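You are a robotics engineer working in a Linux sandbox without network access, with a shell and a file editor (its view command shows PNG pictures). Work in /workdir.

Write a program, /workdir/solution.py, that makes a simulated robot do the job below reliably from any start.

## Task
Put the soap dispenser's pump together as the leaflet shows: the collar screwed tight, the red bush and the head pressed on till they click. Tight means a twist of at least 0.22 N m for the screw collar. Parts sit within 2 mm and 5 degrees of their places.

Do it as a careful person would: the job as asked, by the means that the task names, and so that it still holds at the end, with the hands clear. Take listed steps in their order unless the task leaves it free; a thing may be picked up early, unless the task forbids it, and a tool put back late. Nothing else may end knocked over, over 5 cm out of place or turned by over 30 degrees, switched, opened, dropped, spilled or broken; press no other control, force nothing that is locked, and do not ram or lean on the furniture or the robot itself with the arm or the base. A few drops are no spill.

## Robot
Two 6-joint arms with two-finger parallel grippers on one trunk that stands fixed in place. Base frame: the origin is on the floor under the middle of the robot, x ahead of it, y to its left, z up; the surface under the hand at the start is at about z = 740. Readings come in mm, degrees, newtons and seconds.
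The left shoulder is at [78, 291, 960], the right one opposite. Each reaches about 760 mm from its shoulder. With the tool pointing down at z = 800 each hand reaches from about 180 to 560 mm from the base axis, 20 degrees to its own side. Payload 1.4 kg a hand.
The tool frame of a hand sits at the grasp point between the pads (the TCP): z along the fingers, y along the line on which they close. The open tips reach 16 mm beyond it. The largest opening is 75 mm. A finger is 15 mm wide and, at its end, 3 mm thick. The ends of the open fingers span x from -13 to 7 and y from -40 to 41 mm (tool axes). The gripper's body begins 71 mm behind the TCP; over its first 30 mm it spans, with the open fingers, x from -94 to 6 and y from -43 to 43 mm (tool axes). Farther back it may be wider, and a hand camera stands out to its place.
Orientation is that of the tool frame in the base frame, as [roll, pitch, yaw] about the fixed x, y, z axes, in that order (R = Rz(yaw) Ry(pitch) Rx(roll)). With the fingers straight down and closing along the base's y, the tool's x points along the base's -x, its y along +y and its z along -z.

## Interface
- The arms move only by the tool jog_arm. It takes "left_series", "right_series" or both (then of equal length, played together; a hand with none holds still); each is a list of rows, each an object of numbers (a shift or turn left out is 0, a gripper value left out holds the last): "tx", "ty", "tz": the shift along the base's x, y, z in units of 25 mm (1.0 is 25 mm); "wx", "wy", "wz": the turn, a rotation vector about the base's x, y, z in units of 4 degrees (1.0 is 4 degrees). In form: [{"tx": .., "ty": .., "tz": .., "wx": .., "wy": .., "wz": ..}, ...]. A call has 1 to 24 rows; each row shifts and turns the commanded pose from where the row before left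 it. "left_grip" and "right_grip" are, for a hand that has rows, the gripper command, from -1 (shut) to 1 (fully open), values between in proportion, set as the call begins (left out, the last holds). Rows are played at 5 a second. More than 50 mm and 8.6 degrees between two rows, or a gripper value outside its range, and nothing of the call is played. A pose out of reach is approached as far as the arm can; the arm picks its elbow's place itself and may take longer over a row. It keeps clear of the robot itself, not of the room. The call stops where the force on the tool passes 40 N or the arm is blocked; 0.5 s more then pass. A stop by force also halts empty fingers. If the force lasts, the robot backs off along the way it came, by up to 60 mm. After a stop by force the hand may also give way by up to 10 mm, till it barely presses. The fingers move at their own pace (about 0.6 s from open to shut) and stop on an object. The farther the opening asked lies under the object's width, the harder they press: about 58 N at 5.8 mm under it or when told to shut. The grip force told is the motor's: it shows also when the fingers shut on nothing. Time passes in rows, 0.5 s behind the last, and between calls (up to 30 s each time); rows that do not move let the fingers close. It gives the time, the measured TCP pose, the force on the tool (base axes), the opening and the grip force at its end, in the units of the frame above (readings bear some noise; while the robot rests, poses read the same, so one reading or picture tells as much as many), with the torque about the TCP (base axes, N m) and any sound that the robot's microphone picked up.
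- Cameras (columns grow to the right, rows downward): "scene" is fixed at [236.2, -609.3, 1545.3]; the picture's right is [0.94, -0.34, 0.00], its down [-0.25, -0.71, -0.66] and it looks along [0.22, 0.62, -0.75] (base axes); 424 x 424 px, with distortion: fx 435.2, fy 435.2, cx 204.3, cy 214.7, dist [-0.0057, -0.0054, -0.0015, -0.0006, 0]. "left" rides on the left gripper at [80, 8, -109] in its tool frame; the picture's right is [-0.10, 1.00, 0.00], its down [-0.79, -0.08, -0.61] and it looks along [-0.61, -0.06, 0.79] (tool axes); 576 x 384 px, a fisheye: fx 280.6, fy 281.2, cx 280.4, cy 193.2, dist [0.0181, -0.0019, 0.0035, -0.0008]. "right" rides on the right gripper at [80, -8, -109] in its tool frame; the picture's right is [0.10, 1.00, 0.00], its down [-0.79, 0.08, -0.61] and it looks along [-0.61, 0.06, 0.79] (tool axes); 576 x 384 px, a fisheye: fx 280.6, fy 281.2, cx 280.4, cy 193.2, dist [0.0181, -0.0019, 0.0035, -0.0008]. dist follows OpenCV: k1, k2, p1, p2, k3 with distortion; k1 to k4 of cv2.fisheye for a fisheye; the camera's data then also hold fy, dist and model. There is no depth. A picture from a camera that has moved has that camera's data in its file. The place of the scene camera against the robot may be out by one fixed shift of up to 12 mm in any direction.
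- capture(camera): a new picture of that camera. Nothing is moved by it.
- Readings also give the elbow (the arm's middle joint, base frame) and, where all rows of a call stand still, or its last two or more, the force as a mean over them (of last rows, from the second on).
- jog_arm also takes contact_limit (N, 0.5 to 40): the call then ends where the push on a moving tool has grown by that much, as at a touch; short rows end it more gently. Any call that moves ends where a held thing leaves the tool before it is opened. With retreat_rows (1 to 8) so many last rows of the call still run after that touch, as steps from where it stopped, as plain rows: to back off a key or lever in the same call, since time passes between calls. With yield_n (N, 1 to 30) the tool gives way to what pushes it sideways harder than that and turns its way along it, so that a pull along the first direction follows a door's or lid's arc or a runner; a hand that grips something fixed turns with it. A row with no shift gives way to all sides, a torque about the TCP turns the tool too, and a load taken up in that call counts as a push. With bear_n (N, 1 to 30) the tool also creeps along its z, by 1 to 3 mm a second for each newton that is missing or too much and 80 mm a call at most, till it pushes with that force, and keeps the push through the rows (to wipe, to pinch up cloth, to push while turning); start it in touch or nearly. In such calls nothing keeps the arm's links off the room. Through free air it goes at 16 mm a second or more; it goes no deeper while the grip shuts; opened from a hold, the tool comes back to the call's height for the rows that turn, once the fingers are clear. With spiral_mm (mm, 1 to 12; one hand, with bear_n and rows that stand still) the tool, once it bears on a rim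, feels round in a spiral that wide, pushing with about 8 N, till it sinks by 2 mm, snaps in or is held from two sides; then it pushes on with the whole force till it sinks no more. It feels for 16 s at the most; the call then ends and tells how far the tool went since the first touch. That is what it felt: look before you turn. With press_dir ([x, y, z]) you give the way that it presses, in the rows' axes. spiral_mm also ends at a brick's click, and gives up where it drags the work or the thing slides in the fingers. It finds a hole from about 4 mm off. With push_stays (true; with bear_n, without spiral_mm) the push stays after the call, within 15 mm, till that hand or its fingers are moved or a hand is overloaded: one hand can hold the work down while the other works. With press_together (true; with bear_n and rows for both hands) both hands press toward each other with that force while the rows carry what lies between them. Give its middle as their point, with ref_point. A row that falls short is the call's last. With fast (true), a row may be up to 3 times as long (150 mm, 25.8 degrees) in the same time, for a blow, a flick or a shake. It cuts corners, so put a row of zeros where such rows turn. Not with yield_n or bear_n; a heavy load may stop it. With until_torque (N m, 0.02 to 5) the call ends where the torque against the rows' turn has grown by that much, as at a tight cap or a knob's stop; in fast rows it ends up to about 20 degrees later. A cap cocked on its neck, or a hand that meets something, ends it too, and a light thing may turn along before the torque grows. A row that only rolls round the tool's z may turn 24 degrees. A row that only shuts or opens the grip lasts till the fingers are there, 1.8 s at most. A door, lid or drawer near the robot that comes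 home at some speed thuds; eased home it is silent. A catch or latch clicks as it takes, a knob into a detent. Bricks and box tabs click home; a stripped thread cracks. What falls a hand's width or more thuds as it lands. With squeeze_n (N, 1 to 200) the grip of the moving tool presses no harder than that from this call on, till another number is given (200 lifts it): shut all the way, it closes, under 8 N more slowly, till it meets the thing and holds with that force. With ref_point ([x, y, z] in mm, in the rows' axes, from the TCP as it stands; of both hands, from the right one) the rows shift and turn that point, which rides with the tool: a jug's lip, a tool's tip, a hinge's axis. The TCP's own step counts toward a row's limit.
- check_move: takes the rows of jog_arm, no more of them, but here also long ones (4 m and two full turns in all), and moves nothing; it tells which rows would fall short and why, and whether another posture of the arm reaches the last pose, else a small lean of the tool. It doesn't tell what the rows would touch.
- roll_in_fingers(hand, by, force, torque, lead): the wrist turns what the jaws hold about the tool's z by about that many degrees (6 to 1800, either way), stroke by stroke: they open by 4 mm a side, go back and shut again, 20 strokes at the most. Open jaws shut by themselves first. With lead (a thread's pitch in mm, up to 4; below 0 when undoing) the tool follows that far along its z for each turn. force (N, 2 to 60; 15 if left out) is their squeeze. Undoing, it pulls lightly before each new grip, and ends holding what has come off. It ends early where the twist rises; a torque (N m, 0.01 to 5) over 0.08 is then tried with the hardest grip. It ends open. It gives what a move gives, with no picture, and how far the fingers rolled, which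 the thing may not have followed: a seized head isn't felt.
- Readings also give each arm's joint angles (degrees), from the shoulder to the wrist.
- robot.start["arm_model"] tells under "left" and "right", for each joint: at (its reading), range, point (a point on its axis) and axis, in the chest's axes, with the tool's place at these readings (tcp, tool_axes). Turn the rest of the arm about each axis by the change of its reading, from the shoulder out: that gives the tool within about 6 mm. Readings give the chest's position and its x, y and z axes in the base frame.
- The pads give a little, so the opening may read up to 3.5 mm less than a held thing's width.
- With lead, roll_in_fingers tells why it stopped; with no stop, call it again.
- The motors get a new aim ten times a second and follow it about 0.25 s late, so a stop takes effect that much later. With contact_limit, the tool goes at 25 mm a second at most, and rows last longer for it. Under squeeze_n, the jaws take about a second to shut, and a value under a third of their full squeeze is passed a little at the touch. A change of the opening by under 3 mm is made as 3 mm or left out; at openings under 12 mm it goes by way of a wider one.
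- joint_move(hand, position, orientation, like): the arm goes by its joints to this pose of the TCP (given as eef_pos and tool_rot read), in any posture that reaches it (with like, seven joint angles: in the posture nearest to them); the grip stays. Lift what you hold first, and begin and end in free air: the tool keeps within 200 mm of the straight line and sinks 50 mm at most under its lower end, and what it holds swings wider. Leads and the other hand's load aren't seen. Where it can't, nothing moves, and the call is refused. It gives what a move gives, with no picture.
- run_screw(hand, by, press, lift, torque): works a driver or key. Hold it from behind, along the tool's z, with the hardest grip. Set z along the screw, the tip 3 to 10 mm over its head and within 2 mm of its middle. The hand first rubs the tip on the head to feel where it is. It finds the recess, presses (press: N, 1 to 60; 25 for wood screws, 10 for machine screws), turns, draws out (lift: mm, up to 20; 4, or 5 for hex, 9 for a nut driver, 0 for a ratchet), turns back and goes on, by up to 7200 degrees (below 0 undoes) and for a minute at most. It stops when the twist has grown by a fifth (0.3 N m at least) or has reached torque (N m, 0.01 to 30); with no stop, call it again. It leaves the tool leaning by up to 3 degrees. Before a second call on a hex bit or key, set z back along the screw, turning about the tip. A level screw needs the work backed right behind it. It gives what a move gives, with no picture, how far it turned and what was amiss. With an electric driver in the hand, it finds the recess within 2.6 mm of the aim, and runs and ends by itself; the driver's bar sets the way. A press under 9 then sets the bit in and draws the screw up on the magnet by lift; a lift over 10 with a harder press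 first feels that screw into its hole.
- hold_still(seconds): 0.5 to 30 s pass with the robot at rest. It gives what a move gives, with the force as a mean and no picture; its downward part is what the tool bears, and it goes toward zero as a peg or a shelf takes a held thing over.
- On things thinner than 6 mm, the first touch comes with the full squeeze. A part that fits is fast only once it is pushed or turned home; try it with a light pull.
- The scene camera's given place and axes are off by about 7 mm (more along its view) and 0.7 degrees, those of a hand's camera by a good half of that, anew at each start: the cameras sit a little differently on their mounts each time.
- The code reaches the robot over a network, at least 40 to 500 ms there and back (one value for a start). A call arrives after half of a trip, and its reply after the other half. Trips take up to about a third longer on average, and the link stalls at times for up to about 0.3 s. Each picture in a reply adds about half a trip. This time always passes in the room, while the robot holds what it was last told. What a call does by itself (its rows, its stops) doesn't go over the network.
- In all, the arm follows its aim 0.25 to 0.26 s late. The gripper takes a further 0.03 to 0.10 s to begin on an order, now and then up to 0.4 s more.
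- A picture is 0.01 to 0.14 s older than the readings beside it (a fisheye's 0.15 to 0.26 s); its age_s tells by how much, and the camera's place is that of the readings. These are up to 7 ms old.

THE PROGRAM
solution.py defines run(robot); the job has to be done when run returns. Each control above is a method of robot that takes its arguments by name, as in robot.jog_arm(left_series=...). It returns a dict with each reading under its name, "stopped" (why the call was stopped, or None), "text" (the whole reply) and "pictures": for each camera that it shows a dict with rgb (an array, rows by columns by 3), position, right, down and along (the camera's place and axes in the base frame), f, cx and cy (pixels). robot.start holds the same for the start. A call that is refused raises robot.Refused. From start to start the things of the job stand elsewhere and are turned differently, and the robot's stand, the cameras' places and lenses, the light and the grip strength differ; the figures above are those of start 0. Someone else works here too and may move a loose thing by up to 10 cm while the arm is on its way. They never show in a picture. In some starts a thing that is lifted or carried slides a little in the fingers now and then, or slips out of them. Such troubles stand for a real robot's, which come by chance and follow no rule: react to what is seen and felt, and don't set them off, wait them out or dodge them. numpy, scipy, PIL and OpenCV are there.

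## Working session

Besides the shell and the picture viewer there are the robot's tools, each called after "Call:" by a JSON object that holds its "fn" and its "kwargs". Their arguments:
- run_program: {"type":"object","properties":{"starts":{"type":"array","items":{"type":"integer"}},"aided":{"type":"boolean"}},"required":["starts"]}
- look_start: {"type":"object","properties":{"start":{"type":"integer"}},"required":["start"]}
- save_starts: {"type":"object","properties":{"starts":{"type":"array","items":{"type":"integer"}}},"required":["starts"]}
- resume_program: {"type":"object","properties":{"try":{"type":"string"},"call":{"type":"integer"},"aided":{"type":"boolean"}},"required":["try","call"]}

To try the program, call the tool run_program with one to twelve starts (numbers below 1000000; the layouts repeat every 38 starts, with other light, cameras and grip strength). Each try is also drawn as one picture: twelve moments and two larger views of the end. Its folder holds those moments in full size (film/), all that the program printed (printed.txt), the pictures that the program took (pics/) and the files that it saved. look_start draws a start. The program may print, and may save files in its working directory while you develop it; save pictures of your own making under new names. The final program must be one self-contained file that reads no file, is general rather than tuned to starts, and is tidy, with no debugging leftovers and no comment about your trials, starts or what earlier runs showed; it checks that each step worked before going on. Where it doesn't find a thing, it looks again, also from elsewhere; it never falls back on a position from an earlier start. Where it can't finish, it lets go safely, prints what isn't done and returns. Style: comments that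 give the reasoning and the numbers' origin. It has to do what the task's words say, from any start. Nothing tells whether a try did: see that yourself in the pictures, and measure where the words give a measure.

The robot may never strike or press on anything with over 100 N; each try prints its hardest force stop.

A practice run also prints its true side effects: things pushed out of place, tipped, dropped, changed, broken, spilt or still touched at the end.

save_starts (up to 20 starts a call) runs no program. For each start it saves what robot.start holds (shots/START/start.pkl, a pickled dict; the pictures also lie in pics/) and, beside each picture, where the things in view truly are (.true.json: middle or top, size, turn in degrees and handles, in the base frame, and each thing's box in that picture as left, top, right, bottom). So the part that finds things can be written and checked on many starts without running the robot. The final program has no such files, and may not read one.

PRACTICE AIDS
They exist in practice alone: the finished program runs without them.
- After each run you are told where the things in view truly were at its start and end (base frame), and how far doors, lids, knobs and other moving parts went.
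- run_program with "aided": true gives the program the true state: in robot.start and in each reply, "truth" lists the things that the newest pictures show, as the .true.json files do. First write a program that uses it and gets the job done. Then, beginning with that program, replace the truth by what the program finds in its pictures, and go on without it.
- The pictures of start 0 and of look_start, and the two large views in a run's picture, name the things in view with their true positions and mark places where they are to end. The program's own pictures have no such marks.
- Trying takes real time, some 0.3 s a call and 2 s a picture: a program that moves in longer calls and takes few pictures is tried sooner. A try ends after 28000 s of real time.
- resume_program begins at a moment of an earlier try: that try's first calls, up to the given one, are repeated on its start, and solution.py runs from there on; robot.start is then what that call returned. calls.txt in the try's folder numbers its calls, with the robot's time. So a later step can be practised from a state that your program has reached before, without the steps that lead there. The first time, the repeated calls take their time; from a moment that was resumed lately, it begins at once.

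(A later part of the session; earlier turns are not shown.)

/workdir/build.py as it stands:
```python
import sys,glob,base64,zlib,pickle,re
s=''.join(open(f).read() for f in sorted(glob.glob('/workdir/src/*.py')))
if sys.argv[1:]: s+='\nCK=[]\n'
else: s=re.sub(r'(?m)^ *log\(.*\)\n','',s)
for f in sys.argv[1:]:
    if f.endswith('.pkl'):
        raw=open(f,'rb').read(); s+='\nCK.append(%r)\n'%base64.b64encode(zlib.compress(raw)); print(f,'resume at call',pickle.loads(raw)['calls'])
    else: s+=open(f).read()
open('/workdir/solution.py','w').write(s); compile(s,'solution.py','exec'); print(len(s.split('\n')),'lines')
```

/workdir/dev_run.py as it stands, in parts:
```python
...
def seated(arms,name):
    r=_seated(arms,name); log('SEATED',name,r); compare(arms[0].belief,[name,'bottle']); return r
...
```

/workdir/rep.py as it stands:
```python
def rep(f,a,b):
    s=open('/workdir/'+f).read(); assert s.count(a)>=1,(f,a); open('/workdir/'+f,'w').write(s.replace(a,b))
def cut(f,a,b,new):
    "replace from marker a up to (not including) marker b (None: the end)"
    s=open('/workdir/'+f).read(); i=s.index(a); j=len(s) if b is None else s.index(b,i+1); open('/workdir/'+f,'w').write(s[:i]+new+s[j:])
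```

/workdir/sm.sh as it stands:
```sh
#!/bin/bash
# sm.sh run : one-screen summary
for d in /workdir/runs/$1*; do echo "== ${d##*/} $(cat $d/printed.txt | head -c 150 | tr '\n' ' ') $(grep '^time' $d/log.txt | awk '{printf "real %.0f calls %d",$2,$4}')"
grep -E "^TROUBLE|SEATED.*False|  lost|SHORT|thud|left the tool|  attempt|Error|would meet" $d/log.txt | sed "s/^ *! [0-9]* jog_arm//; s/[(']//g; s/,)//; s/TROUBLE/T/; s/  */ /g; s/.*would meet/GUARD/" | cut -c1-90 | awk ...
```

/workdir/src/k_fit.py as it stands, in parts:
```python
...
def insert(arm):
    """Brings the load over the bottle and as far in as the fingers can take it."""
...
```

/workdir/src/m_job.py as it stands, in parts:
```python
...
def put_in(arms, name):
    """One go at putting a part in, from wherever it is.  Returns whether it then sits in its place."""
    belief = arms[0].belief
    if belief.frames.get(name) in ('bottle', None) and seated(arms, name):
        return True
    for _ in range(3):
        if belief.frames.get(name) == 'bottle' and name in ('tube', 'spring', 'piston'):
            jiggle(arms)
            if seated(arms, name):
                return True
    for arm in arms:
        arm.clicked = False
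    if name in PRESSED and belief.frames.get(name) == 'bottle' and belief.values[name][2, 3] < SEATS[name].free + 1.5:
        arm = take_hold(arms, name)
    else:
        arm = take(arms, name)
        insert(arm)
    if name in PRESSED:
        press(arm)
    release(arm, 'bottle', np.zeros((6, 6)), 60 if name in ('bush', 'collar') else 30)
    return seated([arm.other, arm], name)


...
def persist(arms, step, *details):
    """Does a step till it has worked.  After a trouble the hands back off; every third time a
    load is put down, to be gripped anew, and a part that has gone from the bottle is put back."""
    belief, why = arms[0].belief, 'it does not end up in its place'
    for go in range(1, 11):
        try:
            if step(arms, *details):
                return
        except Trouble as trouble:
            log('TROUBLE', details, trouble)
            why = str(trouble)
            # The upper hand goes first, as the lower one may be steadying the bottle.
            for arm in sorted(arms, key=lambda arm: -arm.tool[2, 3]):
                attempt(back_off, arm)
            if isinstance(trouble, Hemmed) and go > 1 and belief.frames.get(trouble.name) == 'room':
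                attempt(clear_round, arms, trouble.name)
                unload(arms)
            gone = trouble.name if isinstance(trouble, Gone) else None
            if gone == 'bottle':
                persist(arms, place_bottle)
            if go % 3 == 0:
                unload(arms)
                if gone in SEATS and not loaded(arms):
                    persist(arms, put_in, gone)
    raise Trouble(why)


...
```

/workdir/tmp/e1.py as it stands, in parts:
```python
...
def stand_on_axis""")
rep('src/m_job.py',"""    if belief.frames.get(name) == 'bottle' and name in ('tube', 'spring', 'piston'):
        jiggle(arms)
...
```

```bash
cd /workdir && python3 build.py && python3 lint.py | grep -v shadows; cat src/a_geometry.py src/b_solids.py
```

```text
2757 lines
unused top ['run', '_']
unused attr set()
long lines 0 120
"""Puts the soap dispenser's pump together in the leaflet's order: seal ring, barrel, dip tube, ball,
spring and piston; then the red bush (pressed), the collar (screwed) and the head (pressed).

The arms' readings are several millimetres off, and the parts fit within about one.  So the known
shapes of the things are fitted to the hand cameras' pictures, and one Kalman filter learns from these
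fits where the things and the hands truly are.  The bottle is stood between the arms.  For each part,
one hand brings it while the other hand's camera watches from the side, and both then check that it
sits in its place.  A step that fails is begun anew from what the pictures then show."""

import collections
import contextlib
import copy
import itertools

import cv2
import numpy as np
from scipy.sparse.csgraph import dijkstra
from scipy.spatial import ConvexHull
from scipy.spatial.distance import cdist
from scipy.spatial.transform import Rotation

# ======================================================================================
# Geometry.  Millimetres and degrees throughout; a pose is a 4 x 4 matrix.
# ======================================================================================

EX, EY, EZ = np.eye(3)


def norm(v):
    return np.sqrt(np.einsum('...i,...i', v, v))


def unit(v):
    return v / (norm(v)[..., None] + 1e-12)


def turn(vector):
    """Rotation matrix of a rotation vector."""
    return cv2.Rodrigues(np.radians(np.asarray(vector, float)))[0]


def turn_vector(R):
    """Rotation vector of a rotation matrix (OpenCV's own rounds small turns to zero)."""
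    sine = np.array([R[2, 1] - R[1, 2], R[0, 2] - R[2, 0], R[1, 0] - R[0, 1]]) / 2
    cosine = (np.trace(R) - 1) / 2
    if cosine < -0.9:
        return np.degrees(cv2.Rodrigues(np.ascontiguousarray(R))[0].ravel())
    return unit(sine) * np.degrees(np.arctan2(norm(sine), cosine))


def angle(a, b):
    return np.degrees(np.arctan2(norm(np.cross(a, b)), np.sum(a * b, -1)))


def swing(a, b):
    """The least rotation that takes direction a to direction b."""
    axis = np.cross(a, b)
    if norm(axis) < 1e-9:
        axis = np.cross(a, EX if abs(a[0]) < 0.9 else EY)
    return turn(unit(axis) * angle(a, b))


def pose(place=(0, 0, 0), R=np.eye(3)):
    T = np.eye(4)
    T[:3, :3], T[:3, 3] = R, place
    return T


def inverse(T):
    return pose(-T[:3, :3].T @ T[:3, 3], T[:3, :3].T)


def carry(T, points):
    return np.asarray(points, float) @ T[:3, :3].T + T[:3, 3]


def nudge(T, step):
    """T after a small step (shift, rotation vector) in its own axes."""
    return T @ pose(step[:3], turn(step[3:]))


def gap(A, B):
    """The step that nudges A to B."""
    D = inverse(A) @ B
    return np.r_[D[:3, 3], turn_vector(D[:3, :3])]


def shifted(T, shift):
    return pose(shift) @ T


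def slopes(function, size, h=1e-3):
    """Jacobian at zero of a function of `size` numbers."""
    at_zero = function(np.zeros(size))
    return np.array([function(h * e) - at_zero for e in np.eye(size)]).T / h


# ======================================================================================
# Solids: what a body of known shape looks like from a given eye, and what it hides.
# ======================================================================================

# An outline is a table with one row per point: its place, the edge's direction, the way
# out of the body (zero on a crease, which has the body on both sides), and the length of
# edge that the point stands for.
PLACE, ALONG, OUTWARD, LENGTH = slice(0, 3), slice(3, 6), slice(6, 9), 9
SKIN = 0.3          # a sight line has to go this deep into a body to count as blocked


class Solid:
    """Subclasses give `edges` (place, direction, the two face normals, length, convexity), and
    a ball that holds the body (`middle`, `extent`)."""

    def sharp_outline(self, eye):
        place, along, first, second, length, convex = self.edges
        sight = eye - place
        faces = np.sum(first * sight, 1) > 0, np.sum(second * sight, 1) > 0
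        rim = (faces[0] ^ faces[1]) & convex
        crease = faces[0] & faces[1] & (np.sum(first * second, 1) < 0.8)
        return np.c_[place, along, (first + second) * rim[:, None], length][rim | crease]

    def outline(self, eye):
        return self.sharp_outline(eye)


class Round(Solid):
    """A body turned about z.  The profile (radius, height) runs counter-clockwise."""

    CELLS = 8       # cells per mm of the table that says what lies inside

    def __init__(self, colour, profile, at=(0, 0, 0)):
        self.colour, self.at = colour, np.array(at, float)
        self.profile = V = np.array(profile, float)
        self.sides = np.roll(V, -1, 0) - V
        self.normals = unit(self.sides[:, ::-1] * [1, -1])
        self.low, self.high, self.radius = V[:, 1].min(), V[:, 1].max(), V[:, 0].max()
        rows = []
        for i, (r, z) in enumerate(V):
            count = int(2 * np.pi * r / 0.6)
            a = (np.arange(count) + 0.5) * 2 * np.pi / max(count, 1)
            out, one = np.c_[np.cos(a), np.sin(a), 0 * a], np.ones(count)
            m, n = self.normals[i - 1], self.normals[i]
            rows.append((self.at + r * out + z * EZ, np.cross(EZ, out), m[0] * out + m[1] * EZ,
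                         n[0] * out + n[1] * EZ, 0.6 * one, (m[0] * n[1] > m[1] * n[0]) & (one > 0)))
        self.edges = [np.concatenate(column) for column in zip(*rows)]
        self.middle = self.at + (self.low + self.high) / 2 * EZ
        self.extent = np.hypot(self.radius, (self.high - self.low) / 2)
        cells = np.zeros((int((self.high - self.low + 2) * self.CELLS),
                          int((self.radius + 1) * self.CELLS)), np.uint8)
        corners = (V - [0, self.low - 1]) * self.CELLS * 16
        cv2.fillPoly(cells, [corners.round().astype(np.int32)], 1, shift=4)
        self.cells = cv2.erode(cells, np.ones((2 * round(SKIN * self.CELLS) + 1,) * 2, np.uint8)) > 0

    def outline(self, eye):
        """The sharp edges, and the two lines where the sight grazes each outer wall."""
        rows = [self.sharp_outline(eye)]
        e = eye - self.at
        for (r, z), side, n in zip(self.profile, self.sides, self.normals):
            cosine = (r - n[1] * (e[2] - z) / n[0]) / (norm(e[:2]) + 1e-9) if n[0] > 1e-3 else 2
            if abs(cosine) >= 1:
                continue
            count = max(1, int(norm(side) / 0.6))
            share = (np.arange(count)[:, None] + 0.5) / count
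            for a in np.arctan2(e[1], e[0]) + np.arccos(cosine) * np.array([1, -1]):
                out = np.array([np.cos(a), np.sin(a), 0])
                along = side[0] * out + side[1] * EZ
                rest = np.r_[unit(along), n[0] * out + n[1] * EZ, norm(side) / count]
                rows.append(np.c_[self.at + r * out + z * EZ + share * along, np.tile(rest, (count, 1))])
        return np.vstack(rows)

    def blocks(self, points, eye):
        """Which of the points this body hides: the sight lines are walked through its hull."""
        P, D = points - self.at, unit(eye - points)
        a, b = np.sum(D[:, :2] ** 2, 1) + 1e-9, np.sum(P[:, :2] * D[:, :2], 1)
        root = np.sqrt(np.maximum(b * b - a * (np.sum(P[:, :2] ** 2, 1) - self.radius ** 2), 0))
        ends = np.sort((np.array([[self.low], [self.high]]) - P[:, 2]) / (D[:, 2] + 1e-9), 0)
        near = np.maximum(np.maximum((-b - root) / a, ends[0]), 0)
        far = np.minimum(np.minimum((root - b) / a, ends[1]), norm(eye - points))
        hit = far > near
        if hit.any():
            span = (far - near)[hit]
            steps = near[hit, None] + span[:, None] * np.linspace(0, 1, int(span.max() / 0.8) + 3)
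            Q = P[hit, None] + D[hit, None] * steps[..., None]
            i = ((Q[..., 2] - self.low + 1) * self.CELLS + 0.5).astype(int)
            j = (np.hypot(Q[..., 0], Q[..., 1]) * self.CELLS + 0.5).astype(int)
            hit[hit] = self.cells[i, j].any(1)
        return hit

    def distance(self, points):
        P = points - self.at
        d = np.c_[norm(P[:, :2]), P[:, 2]][:, None] - self.profile
        share = np.clip(np.sum(d * self.sides, 2) / np.sum(self.sides ** 2, 1), 0, 1)
        return norm(d - share[..., None] * self.sides).min(1)


class Block(Solid):
    """The convex hull of some corners."""

    def __init__(self, colour, corners, spacing=1.0):
        self.colour, self.corners = colour, np.array(corners, float)
        self.middle = self.corners.mean(0)
        self.extent = norm(self.corners - self.middle).max()
        hull = ConvexHull(self.corners)
        self.planes = np.unique(hull.equations.round(6), axis=0)
        rows = []
        for i, (triangle, neighbours) in enumerate(zip(hull.simplices, hull.neighbors)):
            for k, j in enumerate(neighbours):
                first, second = hull.equations[[i, j], :3]
                if i < j and first @ second < 0.9999:
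                    a, b = self.corners[np.delete(triangle, k)]
                    count = max(1, int(norm(b - a) / spacing))
                    share = (np.arange(count)[:, None] + 0.5) / count
                    rest = unit(b - a), first, second, norm(b - a) / count, True
                    rows.append([a + share * (b - a)] + [np.repeat([v], count, 0) for v in rest])
        self.edges = [np.concatenate(column) for column in zip(*rows)]

    def blocks(self, points, eye):
        start = points @ self.planes[:, :3].T + self.planes[:, 3] + SKIN
        end = self.planes[:, :3] @ eye + self.planes[:, 3] + SKIN
        crossing = start / (start - end + 1e-12)
        enters = np.where(start > 0, np.where(end > 0, 2, crossing), 0).max(1)
        leaves = np.where((start <= 0) & (end > 0), crossing, 1).min(1)
        return enters < leaves

    def distance(self, points):
        return (points @ self.planes[:, :3].T + self.planes[:, 3]).max(-1)


def box(colour, xs, ys, zs, spacing=1.0):
    return Block(colour, [(x, y, z) for x in xs for y in ys for z in zs], spacing)


def cup(colour, outer, inner, low, high, at=(0, 0, 0)):
    return Round(colour, [(inner, low), (outer, low), (outer, high), (inner, high)], at)


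def hidden(points, eye, bodies):
    """Which points the bodies [(solids, pose)] hide from the eye."""
    out = np.zeros(len(points), bool)
    for solids, T in bodies:
        back = inverse(T)
        P, e = carry(back, points), carry(back, eye)
        sight = unit(P - e)
        for solid in solids:
            near = ~out & (norm(np.cross(sight, solid.middle - e)) < solid.extent)
            if near.any():
                out[near] = solid.blocks(P[near], e)
    return out
```

```bash
cd /workdir && cat src/d_view.py; cat build.py
```

```text
# ======================================================================================
# Pictures, and fitting a known shape to one.
# ======================================================================================

# Colours as the hand cameras see them beside the grey table: hue, its play, and the least
# saturation; for the pale and dark ones, the range of brightness (the table has 100).
HUES = {'crimson': (1, 4, 0.55), 'orange': (10.5, 4, 0.55), 'wood': (33, 5, 0.35),
        'yellow': (45.5, 4.5, 0.35), 'teal': (184, 14, 0.22), 'blue': (223, 12, 0.4)}
GREYS = {'green': (30, 300), 'white': (28, 300), 'grey': (25, 70), 'black': (1, 48)}


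def ramp(x, zero, one):
    return np.clip((x - zero) / (one - zero), 0, 1)


def disc(size):
    return cv2.getStructuringElement(cv2.MORPH_ELLIPSE, (size, size))


class View:
    """A hand camera's picture, scaled so that the grey table reads 100 in every channel."""

    def __init__(self, picture, grey):
        self.rgb = (picture['rgb'] * (100 / np.asarray(grey))).astype(np.float32)
        self.focal = np.array([picture['f'], picture['fy']])
        self.centre = np.array([picture['cx'], picture['cy']])
        self.bend = np.r_[np.asarray(picture['dist'])[::-1], 1]
        self.soft = cv2.GaussianBlur(self.rgb, (0, 0), 0.8)
        self.light = self.rgb.mean(2)
        self.chroma = (self.rgb @ np.exp(2j * np.pi * np.arange(3) / 3) / (self.light + 8)).astype(np.complex64)
        self.maps = {}

    def pixel(self, points):
        off = norm(points[..., :2]) + 1e-9
        theta = np.arctan2(off, points[..., 2])
        scale = theta * np.polyval(self.bend, theta ** 2) / off
        return self.centre + self.focal * points[..., :2] * scale[..., None]

    def shows(self, pixels, border=4):
        """Inside the frame and the lens's circle."""
        size = np.array(self.rgb.shape[1::-1])
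        return (((pixels > border) & (pixels < size - 1 - border)).all(-1)
                & (norm(pixels - self.centre) < 285 - border))

    def wires(self):
        """The spring mirrors its surroundings and has no colour of its own.  This gives a view
        that is bright wherever the picture is full of lines under five pixels wide."""
        if 'wires' not in self.maps:
            light = np.log(self.soft.mean(2) + 25)
            thin = cv2.morphologyEx(light, cv2.MORPH_CLOSE, disc(5)) - cv2.morphologyEx(light, cv2.MORPH_OPEN, disc(5))
            busy = cv2.GaussianBlur(cv2.morphologyEx(ramp(thin, 0.02, 0.07), cv2.MORPH_CLOSE, disc(7)), (0, 0), 1.0)
            view = self.maps['wires'] = copy.copy(self)
            view.rgb = view.soft = np.dstack([40 * busy] * 3)
            view.maps = {'steel': busy, 'wires': view}
        return self.maps['wires']

    def likeness(self, colour):
        """For each pixel, 0 to 1: how well it matches a colour, in light or in shade."""
        if colour not in self.maps:
            strength = np.abs(self.chroma)
            if colour in HUES:
                hue, play, least = HUES[colour]
                turned = self.chroma * np.exp(-1j * np.radians(hue))
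                like = (ramp(turned.real, 0.55 * least, least)
                        * ramp(np.abs(np.angle(turned, deg=True)), 1.7 * play, play))
            else:
                # Warm and cool light shift greys along the hue of 38 degrees; green lies across that.
                green = (self.chroma * np.exp(-1j * np.radians(128))).real
                dark, bright = GREYS[colour]
                like = (ramp(self.light, 0.7 * dark, dark) * ramp(self.light, 1.3 * bright, bright)
                        * ramp(strength, 0.35, 0.22)
                        * (ramp(green, 0.03, 0.07) if colour == 'green' else ramp(green, 0.1, 0.06)))
            self.maps[colour] = like.astype(np.float32)
        return self.maps[colour]


def sample(image, pixels, how=cv2.INTER_LINEAR):
    return cv2.remap(image, pixels.astype(np.float32), None, how, borderMode=cv2.BORDER_REPLICATE)


def square(steps):
    return np.stack(np.meshgrid(steps, steps, indexing='ij'), -1).reshape(-1, 2)


def on_rim(rows):
    return norm(rows[:, OUTWARD]) > 0


class Outline:
    """The points of a body's outline that a view shows, about `spacing` pixels apart.
    T is the body's pose and `others` lists (solids, pose), all in the camera's frame.
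    `trusted` picks the rows of the outline to use."""

    def __init__(self, view, solids, T, others=(), spacing=2.0, trusted=None):
        eye = inverse(T)[:3, 3]
        parts = [solid.outline(eye) for solid in solids]
        rows = np.vstack(parts)
        colours = np.repeat([solid.colour for solid in solids], [len(part) for part in parts])
        P = carry(T, rows[:, PLACE])
        length = rows[:, LENGTH] * norm(np.cross(rows[:, ALONG] @ T[:3, :3].T, unit(P)))
        covered = np.cumsum(length / norm(P) * view.focal[0] * (1 if trusted is None else trusted(rows)))
        self.spacing = max(spacing, covered[-1] * spacing / 1200)       # long outlines are thinned
        keep = np.diff((covered / self.spacing).astype(int), prepend=0) > 0
        keep[keep] = ~hidden(P[keep], np.zeros(3), [(solids, T)])
        keep[keep] = view.shows(view.pixel(P[keep])) & ~hidden(P[keep], np.zeros(3), others)
        self.view, self.rows, self.colours = view, rows[keep], colours[keep]
        self.on_rim = on_rim(self.rows)
        self.count = keep.sum()

    def project(self, T):
        """Pixels, their normals (out of the body), and how a nudge of T moves them that way."""
        view, local, R = self.view, self.rows[:, PLACE], T[:3, :3]
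        P = carry(T, local)
        pixels = view.pixel(P)
        J = np.stack([view.pixel(P + 1e-3 * axis) - pixels for axis in R.T], -1) * 1e3
        along = unit(np.einsum('nij,nj->ni', J, self.rows[:, ALONG]))
        normals = along[:, ::-1] * [1, -1]
        outward = np.einsum('nij,nj->ni', J, self.rows[:, OUTWARD])
        normals *= np.where(np.sum(normals * outward, 1) < 0, -1, 1)[:, None]
        by_shift = np.einsum('ni,nij->nj', normals, J)
        return pixels, normals, np.c_[by_shift, np.radians(np.cross(local, by_shift))]

    def likeness(self, pixels):
        """How well the pixels (one row per point) match the colour of each point's solid."""
        out = np.zeros(pixels.shape[:2], np.float32)
        for colour in set(self.colours):
            mine = self.colours == colour
            out[mine] = sample(self.view.likeness(colour), pixels[mine])
        return out

    def edges(self, pixels, normals, reach):
        """Edges in the picture across each point: their offsets, and how much each looks like ours."""
        t = np.arange(-reach - 2, reach + 2.1, 0.5)
        line = pixels[:, None] + normals[:, None] * t[:, None]
        aside = (normals[:, ::-1] * [-1, 1])[:, None]
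        rgb = sum(sample(self.view.rgb, line + k * aside, cv2.INTER_CUBIC) for k in (-1, 0, 1)) / 3
        step = norm(rgb[:, 2:] - rgb[:, :-2])
        before, here, after = step[:, 2:-4], step[:, 3:-3], step[:, 4:-2]
        offsets = t[4:-4] + 0.25 * np.clip((before - after) / np.minimum(before - 2 * here + after, -1e-6), -1, 1)
        like = self.likeness(line)
        colour = np.where(self.on_rim[:, None], like[:, :-8], np.minimum(like[:, :-8], like[:, 8:]))
        # Grain gives steps of up to 4 per pixel; a step of 8 counts half.
        worth = ((here >= before) & (here > after)) * here ** 2 / (here ** 2 + 8 ** 2)
        return offsets, worth * (0.1 + 0.9 * colour)

    def match(self, pixels, normals, shifts, reach=1.2, each=False):
        """For each shift in the picture, how well the outline then lies on edges of its colour,
        give or take `reach` pixels."""
        at, n = pixels[:, None] + shifts, normals[:, None]
        aside = n[..., ::-1] * [-1, 1]
        soft = self.view.soft
        across, along = (norm(sample(soft, at + reach * d) - sample(soft, at - reach * d)) for d in (n, aside))
        colour = 0.1 + 0.9 * self.likeness(at - max(reach, 2) * n)
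        score = np.maximum(across - along, 0) / (across + 12) * colour
        return score if each else score.mean(0)

    def search(self, T, reach):
        """The best shift within `reach` pixels."""
        stride = 1 if reach < 14 else 2
        shifts = square(np.arange(-(reach // stride), reach // stride + 1) * stride)
        score = self.match(*self.project(T)[:2], shifts) * (1 - 0.15 * (norm(shifts) / reach) ** 2)
        return shifts[score.argmax()]


def misfit(solid, points, eye):
    """How far errors of the model, blur and shading may lead a fit astray, as a covariance in the
    body's own axes.  A round body is symmetric about the plane through its axis and the eye, so
    they mostly act within that plane."""
    if not isinstance(solid, Round):
        return spread(0.15, 0.15, 0.15, 0.1, 0.1, 0.1)
    middle = points[:, 2].mean() * EZ
    sight = eye - middle
    side, none = unit(np.cross(EZ, sight)), np.zeros(3)
    modes = np.array([np.r_[0.35 * EZ, none], np.r_[0.012 * sight, none], np.r_[none, 1.0 * side],
                      np.r_[0.1 * side, none], np.r_[none, 0.3 * unit(sight)]]) @ adjoint(pose(middle)).T
    return modes.T @ modes


def discounted(info, pull, slack):
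    """A measurement's information and pull, if it bears a further error of covariance `slack`."""
    discount = np.linalg.inv(np.eye(6) + info @ slack)
    return discount @ info, discount @ pull


class Fit:
    """A body's pose in a view, from a guess with covariance `doubt` (in the body's own axes).

    It holds the pose T; what the picture alone says of the nudge from the guess (`info`, `pull`,
    as Belief.learn takes them); the `count` of outline points in sight; the `share` of them that
    lie on an edge; and the `surprise`, in standard deviations, of the pose found."""

    # Blur and shading move all edges of a body alike, which no number of points averages out:
    # by about this many pixels sideways, downward and out of the body.
    COMMON = np.array([0.15, 0.15, 0.5])
    # The spring's outline is lost in any clutter behind it, and the pale bottle's on the table.
    # So fewer of their points are found, and these less exactly.
    USUAL, COARSE = {'steel': 0.5, 'green': 0.85}, {'steel': 2.5, 'green': 2.0}

    def __init__(self, view, solids, guess, doubt, others=(), trusted=None):
        self.T, self.share, self.count, self.surprise = guess, 0.0, 0, np.inf
        coarse = self.COARSE.get(solids[0].colour, 1)
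        if solids[0].colour == 'steel':
            view, trusted = view.wires(), on_rim
        outline = Outline(view, solids, guess, others, 4.0, trusted)
        if outline.count < 4:
            return
        slack = misfit(solids[0], outline.rows[:, PLACE], inverse(guess)[:3, 3]) * coarse ** 2
        doubt = doubt + slack + spread(0.05, 0.05, 0.05, 0.05, 0.05, 0.05)
        prior = np.linalg.inv(doubt)
        _, normals, J = outline.project(guess)
        play = np.sqrt(np.sum(J @ doubt * J, 1).max())
        if play > 1.2:
            shift = outline.search(guess, int(min(3 * play + 1, 40)))
            left = np.linalg.inv(J.T @ J + prior)
            self.T = nudge(guess, left @ J.T @ (normals @ shift))
            bend = J - normals @ np.linalg.lstsq(normals, J, rcond=None)[0]
            play = np.sqrt(np.sum(bend @ doubt * bend, 1).mean())
        start = np.clip(1.5 * play, 1.2, 5)
        # Each point is drawn to the edges near it; `blur` says how near, and shrinks.
        blurs = [*np.geomspace(start, 0.7, 3 + int(2 * start)), 0.7, 0.7]
        for k, blur in enumerate(blurs):
            if k % 3 == 0:
                outline = Outline(view, solids, self.T, others, 2.0, trusted)
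                if outline.count < 8:
                    return
            pixels, normals, J = outline.project(self.T)
            offsets, worth = outline.edges(pixels, normals, int(2 * blur + 2))
            worth = worth * np.exp(-0.5 * (offsets / blur) ** 2)
            total = worth.sum(1)
            self.found = total / (total + 0.15)
            misses = np.sum(worth * offsets, 1) / (total + 1e-9) + J @ gap(guess, self.T)
            A = np.c_[J, normals, outline.on_rim]
            weighed = A.T * self.found / (0.5 * coarse) ** 2
            H, g = weighed @ A, weighed @ misses
            # Till the last round the outline has to stay on the edges, so they get no common shift.
            common = self.COMMON * (coarse if k == len(blurs) - 1 else 0.01)
            drop = H[:6, 6:] @ np.linalg.inv(H[6:, 6:] + np.diag(common ** -2))
            self.info, self.pull = H[:6, :6] - drop @ H[6:, :6], g[:6] - drop @ g[6:]
            step = np.linalg.solve(self.info + prior, self.pull)
            self.T = nudge(guess, step)
        self.info, self.pull = discounted(self.info, self.pull, slack)
        self.outline, self.count = outline, outline.count
        self.share = np.average(self.found > 0.5, weights=0.2 + outline.on_rim) / self.USUAL.get(solids[0].colour, 1)
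        self.surprise = np.sqrt(step @ prior @ step)

    def closeness(self):
        pixels, normals, _ = self.outline.project(self.T)
        rim = self.outline.on_rim
        return np.average(self.outline.match(pixels, normals, np.zeros((1, 2)), each=True)[:, 0], weights=0.01 + rim)
import sys,glob,base64,zlib,pickle,re
s=''.join(open(f).read() for f in sorted(glob.glob('/workdir/src/*.py')))
if sys.argv[1:]: s+='\nCK=[]\n'
else: s=re.sub(r'(?m)^ *log\(.*\)\n','',s)
for f in sys.argv[1:]:
    if f.endswith('.pkl'):
        raw=open(f,'rb').read(); s+='\nCK.append(%r)\n'%base64.b64encode(zlib.compress(raw)); print(f,'resume at call',pickle.loads(raw)['calls'])
    else: s+=open(f).read()
open('/workdir/solution.py','w').write(s); compile(s,'solution.py','exec'); print(len(s.split('\n')),'lines')
```

```bash
cd /workdir && python3 build.py && grep -nE "log\(|pickle|open\(|truth|import os" solution.py; cp solution.py tmp/final_v1.py; md5sum solution.py
```

```text
2757 lines
345:            light = np.log(self.soft.mean(2) + 25)
1331:        ratio = np.log(colours / grey)
1433:            light = sample(np.log(view.soft.mean(2) + 10), pixels) * (1 if colour == 'white' else -1)
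ff0c00de3cb8341ae35aac6308dd6dfa  solution.py
```

Call:
{"fn": "run_program", "kwargs": {"starts": [380,381,382,383,384,385,386,387], "aided": false}}

```text
start 380: the program ran to its end; ended at 944 s after 563 calls; force stops 0; side effects: none; picture: runs/067_start380/film.png
truly, at the start (base frame, mm): soap dispenser middle [618.0, 87.0, 811.0], turned -103.0 degrees; seal ring middle [526.0, -128.0, 745.0], turned 159.0 degrees; pump barrel middle [580.0, 164.0, 780.0], turned 156.0 degrees; dip tube middle [408.0, -378.0, 789.0], turned -97.0 degrees; valve ball middle [420.0, 132.0, 746.0], turned -92.0 degrees; pump spring middle [603.0, 9.0, 758.0], turned -142.0 degrees; pump piston middle [416.0, -314.0, 785.0], turned -97.0 degrees; guide bush middle [486.0, 36.0, 747.0], turned -81.0 degrees; screw collar middle [415.0, -6.0, 751.0], turned 142.0 degrees; pump head middle [595.0, 241.0, 753.0], turned 43.0 degrees; drying board middle [423.0, -251.0, 777.0], turned -97.0 degrees; drying board middle [495.0, 200.0, 771.0], turned -92.0 degrees
truly, at the end (base frame, mm): soap dispenser middle [320.0, -2.0, 811.0], turned -128.0 degrees; pump barrel middle [320.0, -3.0, 858.0], turned 130.0 degrees; pump piston middle [319.0, -2.0, 903.0], turned -52.0 degrees; guide bush middle [320.0, -3.0, 900.0], turned 10.0 degrees; screw collar middle [320.0, -2.0, 880.0], turned 141.0 degrees; pump head middle [321.0, -15.0, 937.0], turned 5.0 degrees; drying board middle [423.0, -251.0, 777.0], turned -97.0 degrees; drying board middle [495.0, 200.0, 771.0], turned -92.0 degrees
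The pump is put together.

start 381: the program ran to its end; ended at 1242 s after 664 calls; force stops 0; side effects: none; picture: runs/067_start381/film.png
truly, at the start (base frame, mm): soap dispenser middle [536.0, -88.0, 811.0], turned 104.0 degrees; seal ring middle [415.0, -260.0, 745.0], turned 90.0 degrees; pump barrel middle [422.0, 190.0, 780.0], turned 82.0 degrees; dip tube middle [565.0, -455.0, 789.0], turned -81.0 degrees; valve ball middle [477.0, 236.0, 758.0], turned -40.0 degrees; pump spring middle [589.0, -171.0, 748.0], turned -79.0 degrees; pump piston middle [555.0, -392.0, 785.0], turned -81.0 degrees; guide bush middle [603.0, 91.0, 750.0], turned 106.0 degrees; screw collar middle [428.0, -159.0, 751.0], turned 37.0 degrees; pump head middle [497.0, 86.0, 765.0], turned -118.0 degrees; drying board middle [544.0, -329.0, 777.0], turned -81.0 degrees
truly, at the end (base frame, mm): soap dispenser middle [354.0, 4.0, 811.0], turned 133.0 degrees; pump barrel middle [353.0, 4.0, 858.0], turned 30.0 degrees; pump piston middle [353.0, 4.0, 903.0], turned -16.0 degrees; guide bush middle [353.0, 4.0, 900.0], turned 79.0 degrees; screw collar middle [354.0, 4.0, 880.0], turned 49.0 degrees; pump head middle [345.0, 14.0, 937.0], turned -137.0 degrees; drying board middle [544.0, -329.0, 777.0], turned -81.0 degrees; drying board middle [532.0, 135.0, 771.0], turned -77.0 degrees
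The pump is put together.

start 382: the program ran to its end; ended at 933 s after 553 calls; force stops 0; side effects: none; picture: runs/067_start382/film.png
truly, at the start (base frame, mm): soap dispenser middle [348.0, -244.0, 811.0], turned 25.0 degrees; seal ring middle [424.0, -38.0, 745.0], turned 56.0 degrees; pump barrel middle [499.0, -14.0, 780.0], turned 89.0 degrees; dip tube middle [509.0, -390.0, 789.0], turned -90.0 degrees; valve ball middle [403.0, 96.0, 746.0], turned 15.0 degrees; pump spring middle [421.0, -188.0, 758.0], turned -81.0 degrees; pump piston middle [509.0, -326.0, 785.0], turned -90.0 degrees; guide bush middle [423.0, 311.0, 747.0], turned -126.0 degrees; screw collar middle [573.0, 6.0, 751.0], turned 77.0 degrees; pump head middle [616.0, 277.0, 753.0], turned 118.0 degrees; drying board middle [508.0, -262.0, 777.0], turned -90.0 degrees; drying board middle [493.0, 204.0, 771.0], turned -85.0 degrees
truly, at the end (base frame, mm): soap dispenser middle [351.0, 13.0, 811.0], turned 139.0 degrees; pump barrel middle [350.0, 13.0, 858.0], turned 73.0 degrees; pump piston middle [350.0, 13.0, 903.0], turned -46.0 degrees; guide bush middle [350.0, 13.0, 900.0], turned -169.0 degrees; screw collar middle [351.0, 13.0, 880.0], turned 62.0 degrees; pump head middle [362.0, 9.0, 937.0], turned 71.0 degrees; drying board middle [508.0, -262.0, 777.0], turned -90.0 degrees; drying board middle [493.0, 204.0, 771.0], turned -85.0 degrees
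The pump is put together.

start 383: the program ran to its end; ended at 1125 s after 612 calls; force stops 0; side effects: none; picture: runs/067_start383/film.png
truly, at the start (base frame, mm): soap dispenser middle [424.0, -28.0, 811.0], turned -1.0 degrees; seal ring middle [441.0, -348.0, 745.0], turned -166.0 degrees; pump barrel middle [602.0, 233.0, 780.0], turned 160.0 degrees; dip tube middle [521.0, -360.0, 789.0], turned -102.0 degrees; valve ball middle [415.0, 174.0, 746.0], turned 150.0 degrees; pump spring middle [563.0, -478.0, 758.0], turned 155.0 degrees; pump piston middle [534.0, -298.0, 785.0], turned -102.0 degrees; guide bush middle [579.0, 62.0, 747.0], turned -105.0 degrees; screw collar middle [503.0, -161.0, 759.0], turned -134.0 degrees; pump head middle [603.0, -4.0, 753.0], turned 9.0 degrees; drying board middle [503.0, 162.0, 771.0], turned -88.0 degrees
truly, at the end (base frame, mm): soap dispenser middle [350.0, -3.0, 811.0], turned 1.0 degrees; pump barrel middle [349.0, -3.0, 858.0], turned 118.0 degrees; pump piston middle [349.0, -3.0, 903.0], turned -59.0 degrees; guide bush middle [349.0, -3.0, 900.0], turned 171.0 degrees; screw collar middle [350.0, -3.0, 880.0], turned -123.0 degrees; pump head middle [350.0, -16.0, 937.0], turned 5.0 degrees; drying board middle [547.0, -235.0, 777.0], turned -102.0 degrees; drying board middle [503.0, 162.0, 771.0], turned -88.0 degrees
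The pump is put together.

start 384: the program ran to its end; ended at 1109 s after 641 calls; force stops 0; side effects: none; picture: runs/067_start384/film.png
truly, at the start (base frame, mm): soap dispenser middle [516.0, -29.0, 811.0], turned 96.0 degrees; seal ring middle [569.0, -213.0, 745.0], turned 28.0 degrees; pump barrel middle [554.0, 174.0, 780.0], turned 119.0 degrees; dip tube middle [448.0, -413.0, 789.0], turned -83.0 degrees; valve ball middle [354.0, 80.0, 746.0], turned 103.0 degrees; pump spring middle [379.0, -86.0, 758.0], turned -132.0 degrees; pump piston middle [441.0, -350.0, 785.0], turned -83.0 degrees; guide bush middle [436.0, 31.0, 747.0], turned 68.0 degrees; screw collar middle [559.0, -126.0, 751.0], turned -116.0 degrees; pump head middle [478.0, 106.0, 765.0], turned 52.0 degrees; drying board middle [436.0, 173.0, 771.0], turned -88.0 degrees; drying board middle [434.0, -286.0, 777.0], turned -83.0 degrees
truly, at the end (base frame, mm): soap dispenser middle [341.0, -16.0, 811.0], turned 116.0 degrees; pump barrel middle [340.0, -17.0, 858.0], turned 83.0 degrees; pump piston middle [340.0, -16.0, 903.0], turned -34.0 degrees; guide bush middle [340.0, -17.0, 900.0], turned 120.0 degrees; screw collar middle [341.0, -16.0, 880.0], turned -103.0 degrees; pump head middle [347.0, -27.0, 937.0], turned 34.0 degrees; drying board middle [433.0, -286.0, 777.0], turned -84.0 degrees; drying board middle [436.0, 173.0, 771.0], turned -88.0 degrees
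The pump is put together.

start 385: the program ran to its end; ended at 997 s after 638 calls; force stops 0; side effects: none; picture: runs/067_start385/film.png
truly, at the start (base frame, mm): soap dispenser middle [554.0, -124.0, 811.0], turned 172.0 degrees; seal ring middle [525.0, -282.0, 745.0], turned 35.0 degrees; pump barrel middle [435.0, 273.0, 792.0], turned -115.0 degrees; dip tube middle [423.0, -326.0, 789.0], turned -89.0 degrees; valve ball middle [434.0, -3.0, 746.0], turned 178.0 degrees; pump spring middle [370.0, -394.0, 758.0], turned 145.0 degrees; pump piston middle [422.0, -262.0, 785.0], turned -89.0 degrees; guide bush middle [388.0, 34.0, 747.0], turned 103.0 degrees; screw collar middle [524.0, -13.0, 751.0], turned -121.0 degrees; pump head middle [313.0, 101.0, 765.0], turned 60.0 degrees; drying board middle [361.0, 170.0, 771.0], turned -105.0 degrees; drying board middle [422.0, -198.0, 777.0], turned -89.0 degrees
truly, at the end (base frame, mm): soap dispenser middle [311.0, -12.0, 811.0], turned -150.0 degrees; pump barrel middle [310.0, -11.0, 858.0], turned -157.0 degrees; pump piston middle [310.0, -11.0, 903.0], turned -45.0 degrees; guide bush middle [310.0, -11.0, 900.0], turned 81.0 degrees; screw collar middle [311.0, -12.0, 880.0], turned -142.0 degrees; pump head middle [319.0, -21.0, 937.0], turned 44.0 degrees; drying board middle [422.0, -198.0, 777.0], turned -90.0 degrees; drying board middle [361.0, 170.0, 771.0], turned -105.0 degrees
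The pump is put together.

start 386: the program ran to its end; ended at 1009 s after 569 calls; force stops 0; side effects: none; picture: runs/067_start386/film.png
truly, at the start (base frame, mm): soap dispenser middle [439.0, 6.0, 811.0], turned -78.0 degrees; seal ring middle [526.0, 15.0, 745.0], turned -110.0 degrees; pump barrel middle [590.0, 377.0, 753.0], turned 99.0 degrees; dip tube middle [449.0, -371.0, 789.0], turned -91.0 degrees; pump spring middle [544.0, -374.0, 758.0], turned -140.0 degrees; pump piston middle [450.0, -307.0, 785.0], turned -91.0 degrees; guide bush middle [398.0, 118.0, 759.0], turned 3.0 degrees; screw collar middle [351.0, -197.0, 751.0], turned -149.0 degrees; pump head middle [348.0, -118.0, 753.0], turned -32.0 degrees; drying board middle [451.0, -243.0, 777.0], turned -91.0 degrees; drying board middle [464.0, 233.0, 771.0], turned -103.0 degrees
truly, at the end (base frame, mm): soap dispenser middle [350.0, 1.0, 811.0], turned -74.0 degrees; pump barrel middle [349.0, 2.0, 858.0], turned 34.0 degrees; pump piston middle [349.0, 1.0, 903.0], turned -47.0 degrees; guide bush middle [349.0, 2.0, 900.0], turned -18.0 degrees; screw collar middle [350.0, 1.0, 880.0], turned -135.0 degrees; pump head middle [344.0, -11.0, 937.0], turned -20.0 degrees; drying board middle [450.0, -243.0, 777.0], turned -91.0 degrees; drying board middle [464.0, 233.0, 771.0], turned -103.0 degrees
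The pump is put together.

start 387: the program ran to its end; ended at 868 s after 560 calls; force stops 0; side effects: none; picture: runs/067_start387/film.png
truly, at the start (base frame, mm): soap dispenser middle [519.0, 82.0, 811.0], turned -172.0 degrees; seal ring middle [577.0, -16.0, 745.0], turned -45.0 degrees; pump barrel middle [484.0, 480.0, 780.0], turned 93.0 degrees; dip tube middle [392.0, -280.0, 789.0], turned -93.0 degrees; pump spring middle [396.0, -48.0, 770.0], turned -137.0 degrees; pump piston middle [395.0, -216.0, 785.0], turned -93.0 degrees; guide bush middle [392.0, 66.0, 747.0], turned -67.0 degrees; screw collar middle [337.0, -107.0, 758.0], turned 73.0 degrees; pump head middle [365.0, 228.0, 753.0], turned 123.0 degrees; drying board middle [455.0, 300.0, 771.0], turned -90.0 degrees; drying board middle [398.0, -152.0, 777.0], turned -93.0 degrees
truly, at the end (base frame, mm): soap dispenser middle [308.0, -6.0, 811.0], turned 161.0 degrees; pump barrel middle [309.0, -6.0, 858.0], turned 22.0 degrees; pump piston middle [309.0, -6.0, 903.0], turned -69.0 degrees; guide bush middle [309.0, -6.0, 900.0], turned -94.0 degrees; screw collar middle [308.0, -6.0, 880.0], turned 47.0 degrees; pump head middle [321.0, -10.0, 937.0], turned 72.0 degrees; drying board middle [455.0, 300.0, 771.0], turned -90.0 degrees; drying board middle [398.0, -152.0, 777.0], turned -93.0 degrees
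The pump is put together.
```

View /workdir/runs/067_start381/film.png

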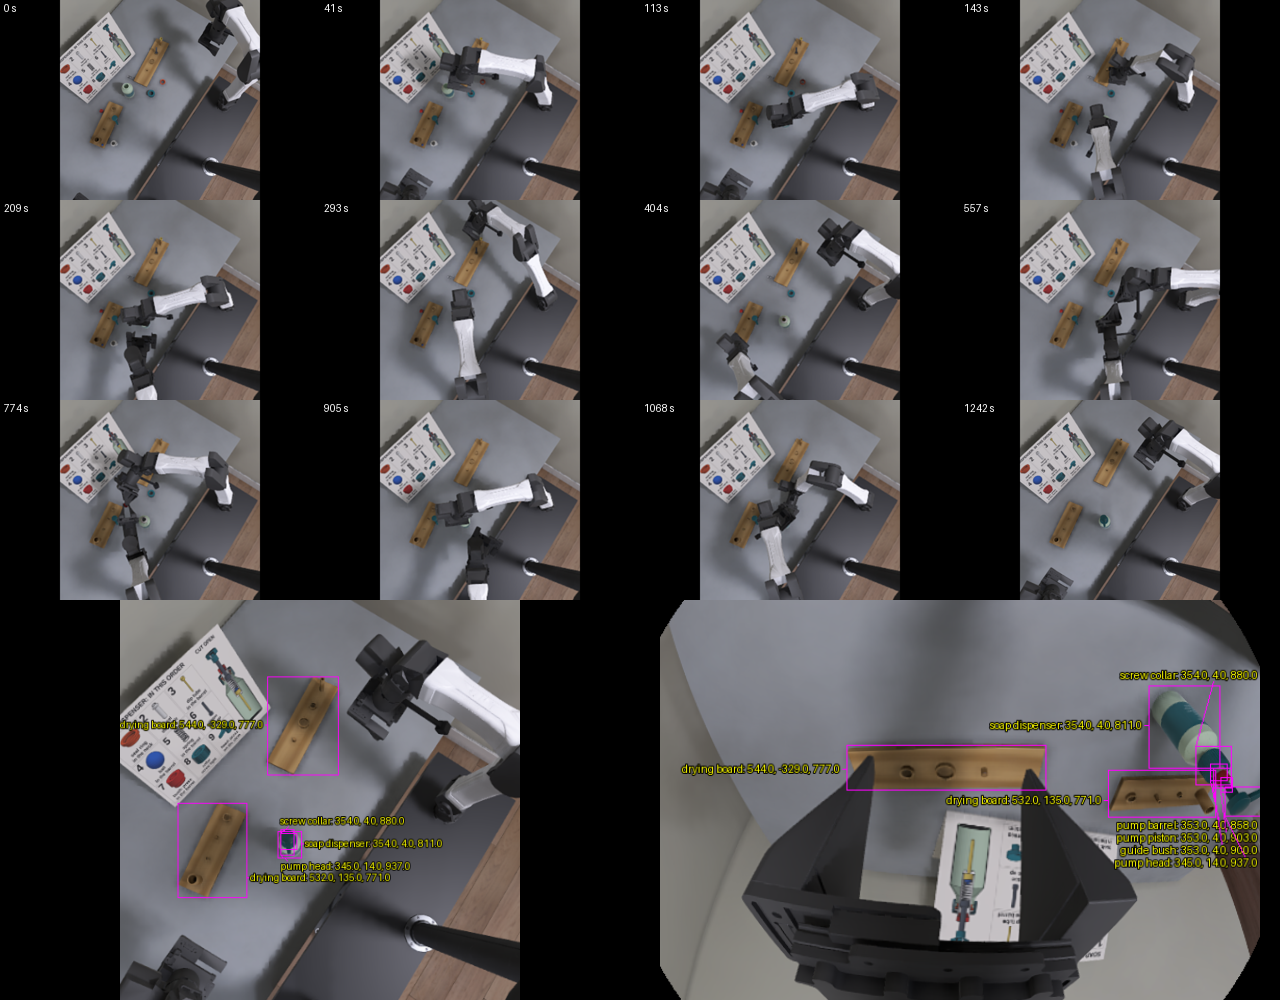

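```bash
cd /workdir; ls runs/067_start381; awk '{print $4}' runs/067_start381/calls.txt | sort | uniq -c; grep -v "jog_arm$\|capture$" runs/067_start38*/calls.txt | head; cat runs/067_start381/printed.txt
```

```text
calls.txt
film
film.png
pics
printed.txt
solution.py
    213 capture
    451 jog_arm
The pump is put together.
```

```bash
cd /workdir && cat > tmp/e2.py <<'E'
import sys; sys.path.insert(0,'/workdir')
from rep import *
rep('src/m_job.py',"""            why = str(trouble)
""","""            why = str(trouble)
            print('Backing off, as %s.' % why)
""")
rep('src/m_job.py',"""    return seated([arm.other, arm], name)
""","""    sits = seated([arm.other, arm], name)
    print('The %s %s.' % (name, 'sits in its place' if sits else 'does not sit in its place yet'))
    return sits
""")
E
python3 tmp/e2.py; python3 - <<'E'
import glob,re,collections
last=collections.defaultdict(list)
for d in sorted(glob.glob('/workdir/runs/0[56]*_start*')):
    r,s=map(int,re.findall(r'(\d+)_start(\d+)',d)[0])
    if r not in (63,66): last[s%38].append(r)
print(sorted((max(last[k] or [0]),k) for k in range(38)))
E
sed -i 's/\$(cat \$d\/printed.txt | head -c 150 | tr/$(tail -1 $d\/printed.txt | head -c 150 | tr/' sm.sh; cat sm.sh | head -3; python3 build.py dev_hooks.py dev_run.py
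```

```text
[(61, 8), (61, 9), (61, 26), (61, 27), (61, 28), (61, 31), (62, 11), (62, 16), (62, 18), (62, 24), (62, 29), (62, 30), (62, 32), (62, 37), (64, 10), (64, 12), (64, 13), (64, 14), (64, 15), (64, 17), (64, 19), (64, 20), (65, 21), (65, 22), (65, 23), (65, 25), (65, 33), (65, 34), (65, 35), (65, 36), (67, 0), (67, 1), (67, 2), (67, 3), (67, 4), (67, 5), (67, 6), (67, 7)]
#!/bin/bash
# sm.sh run : one-screen summary
for d in /workdir/runs/$1*; do echo "== ${d##*/} $(tail -1 $d/printed.txt | head -c 150 | tr '\n' ' ') $(grep '^time' $d/log.txt | awk '{printf "real %.0f calls %d",$2,$4}')"
2896 lines
```

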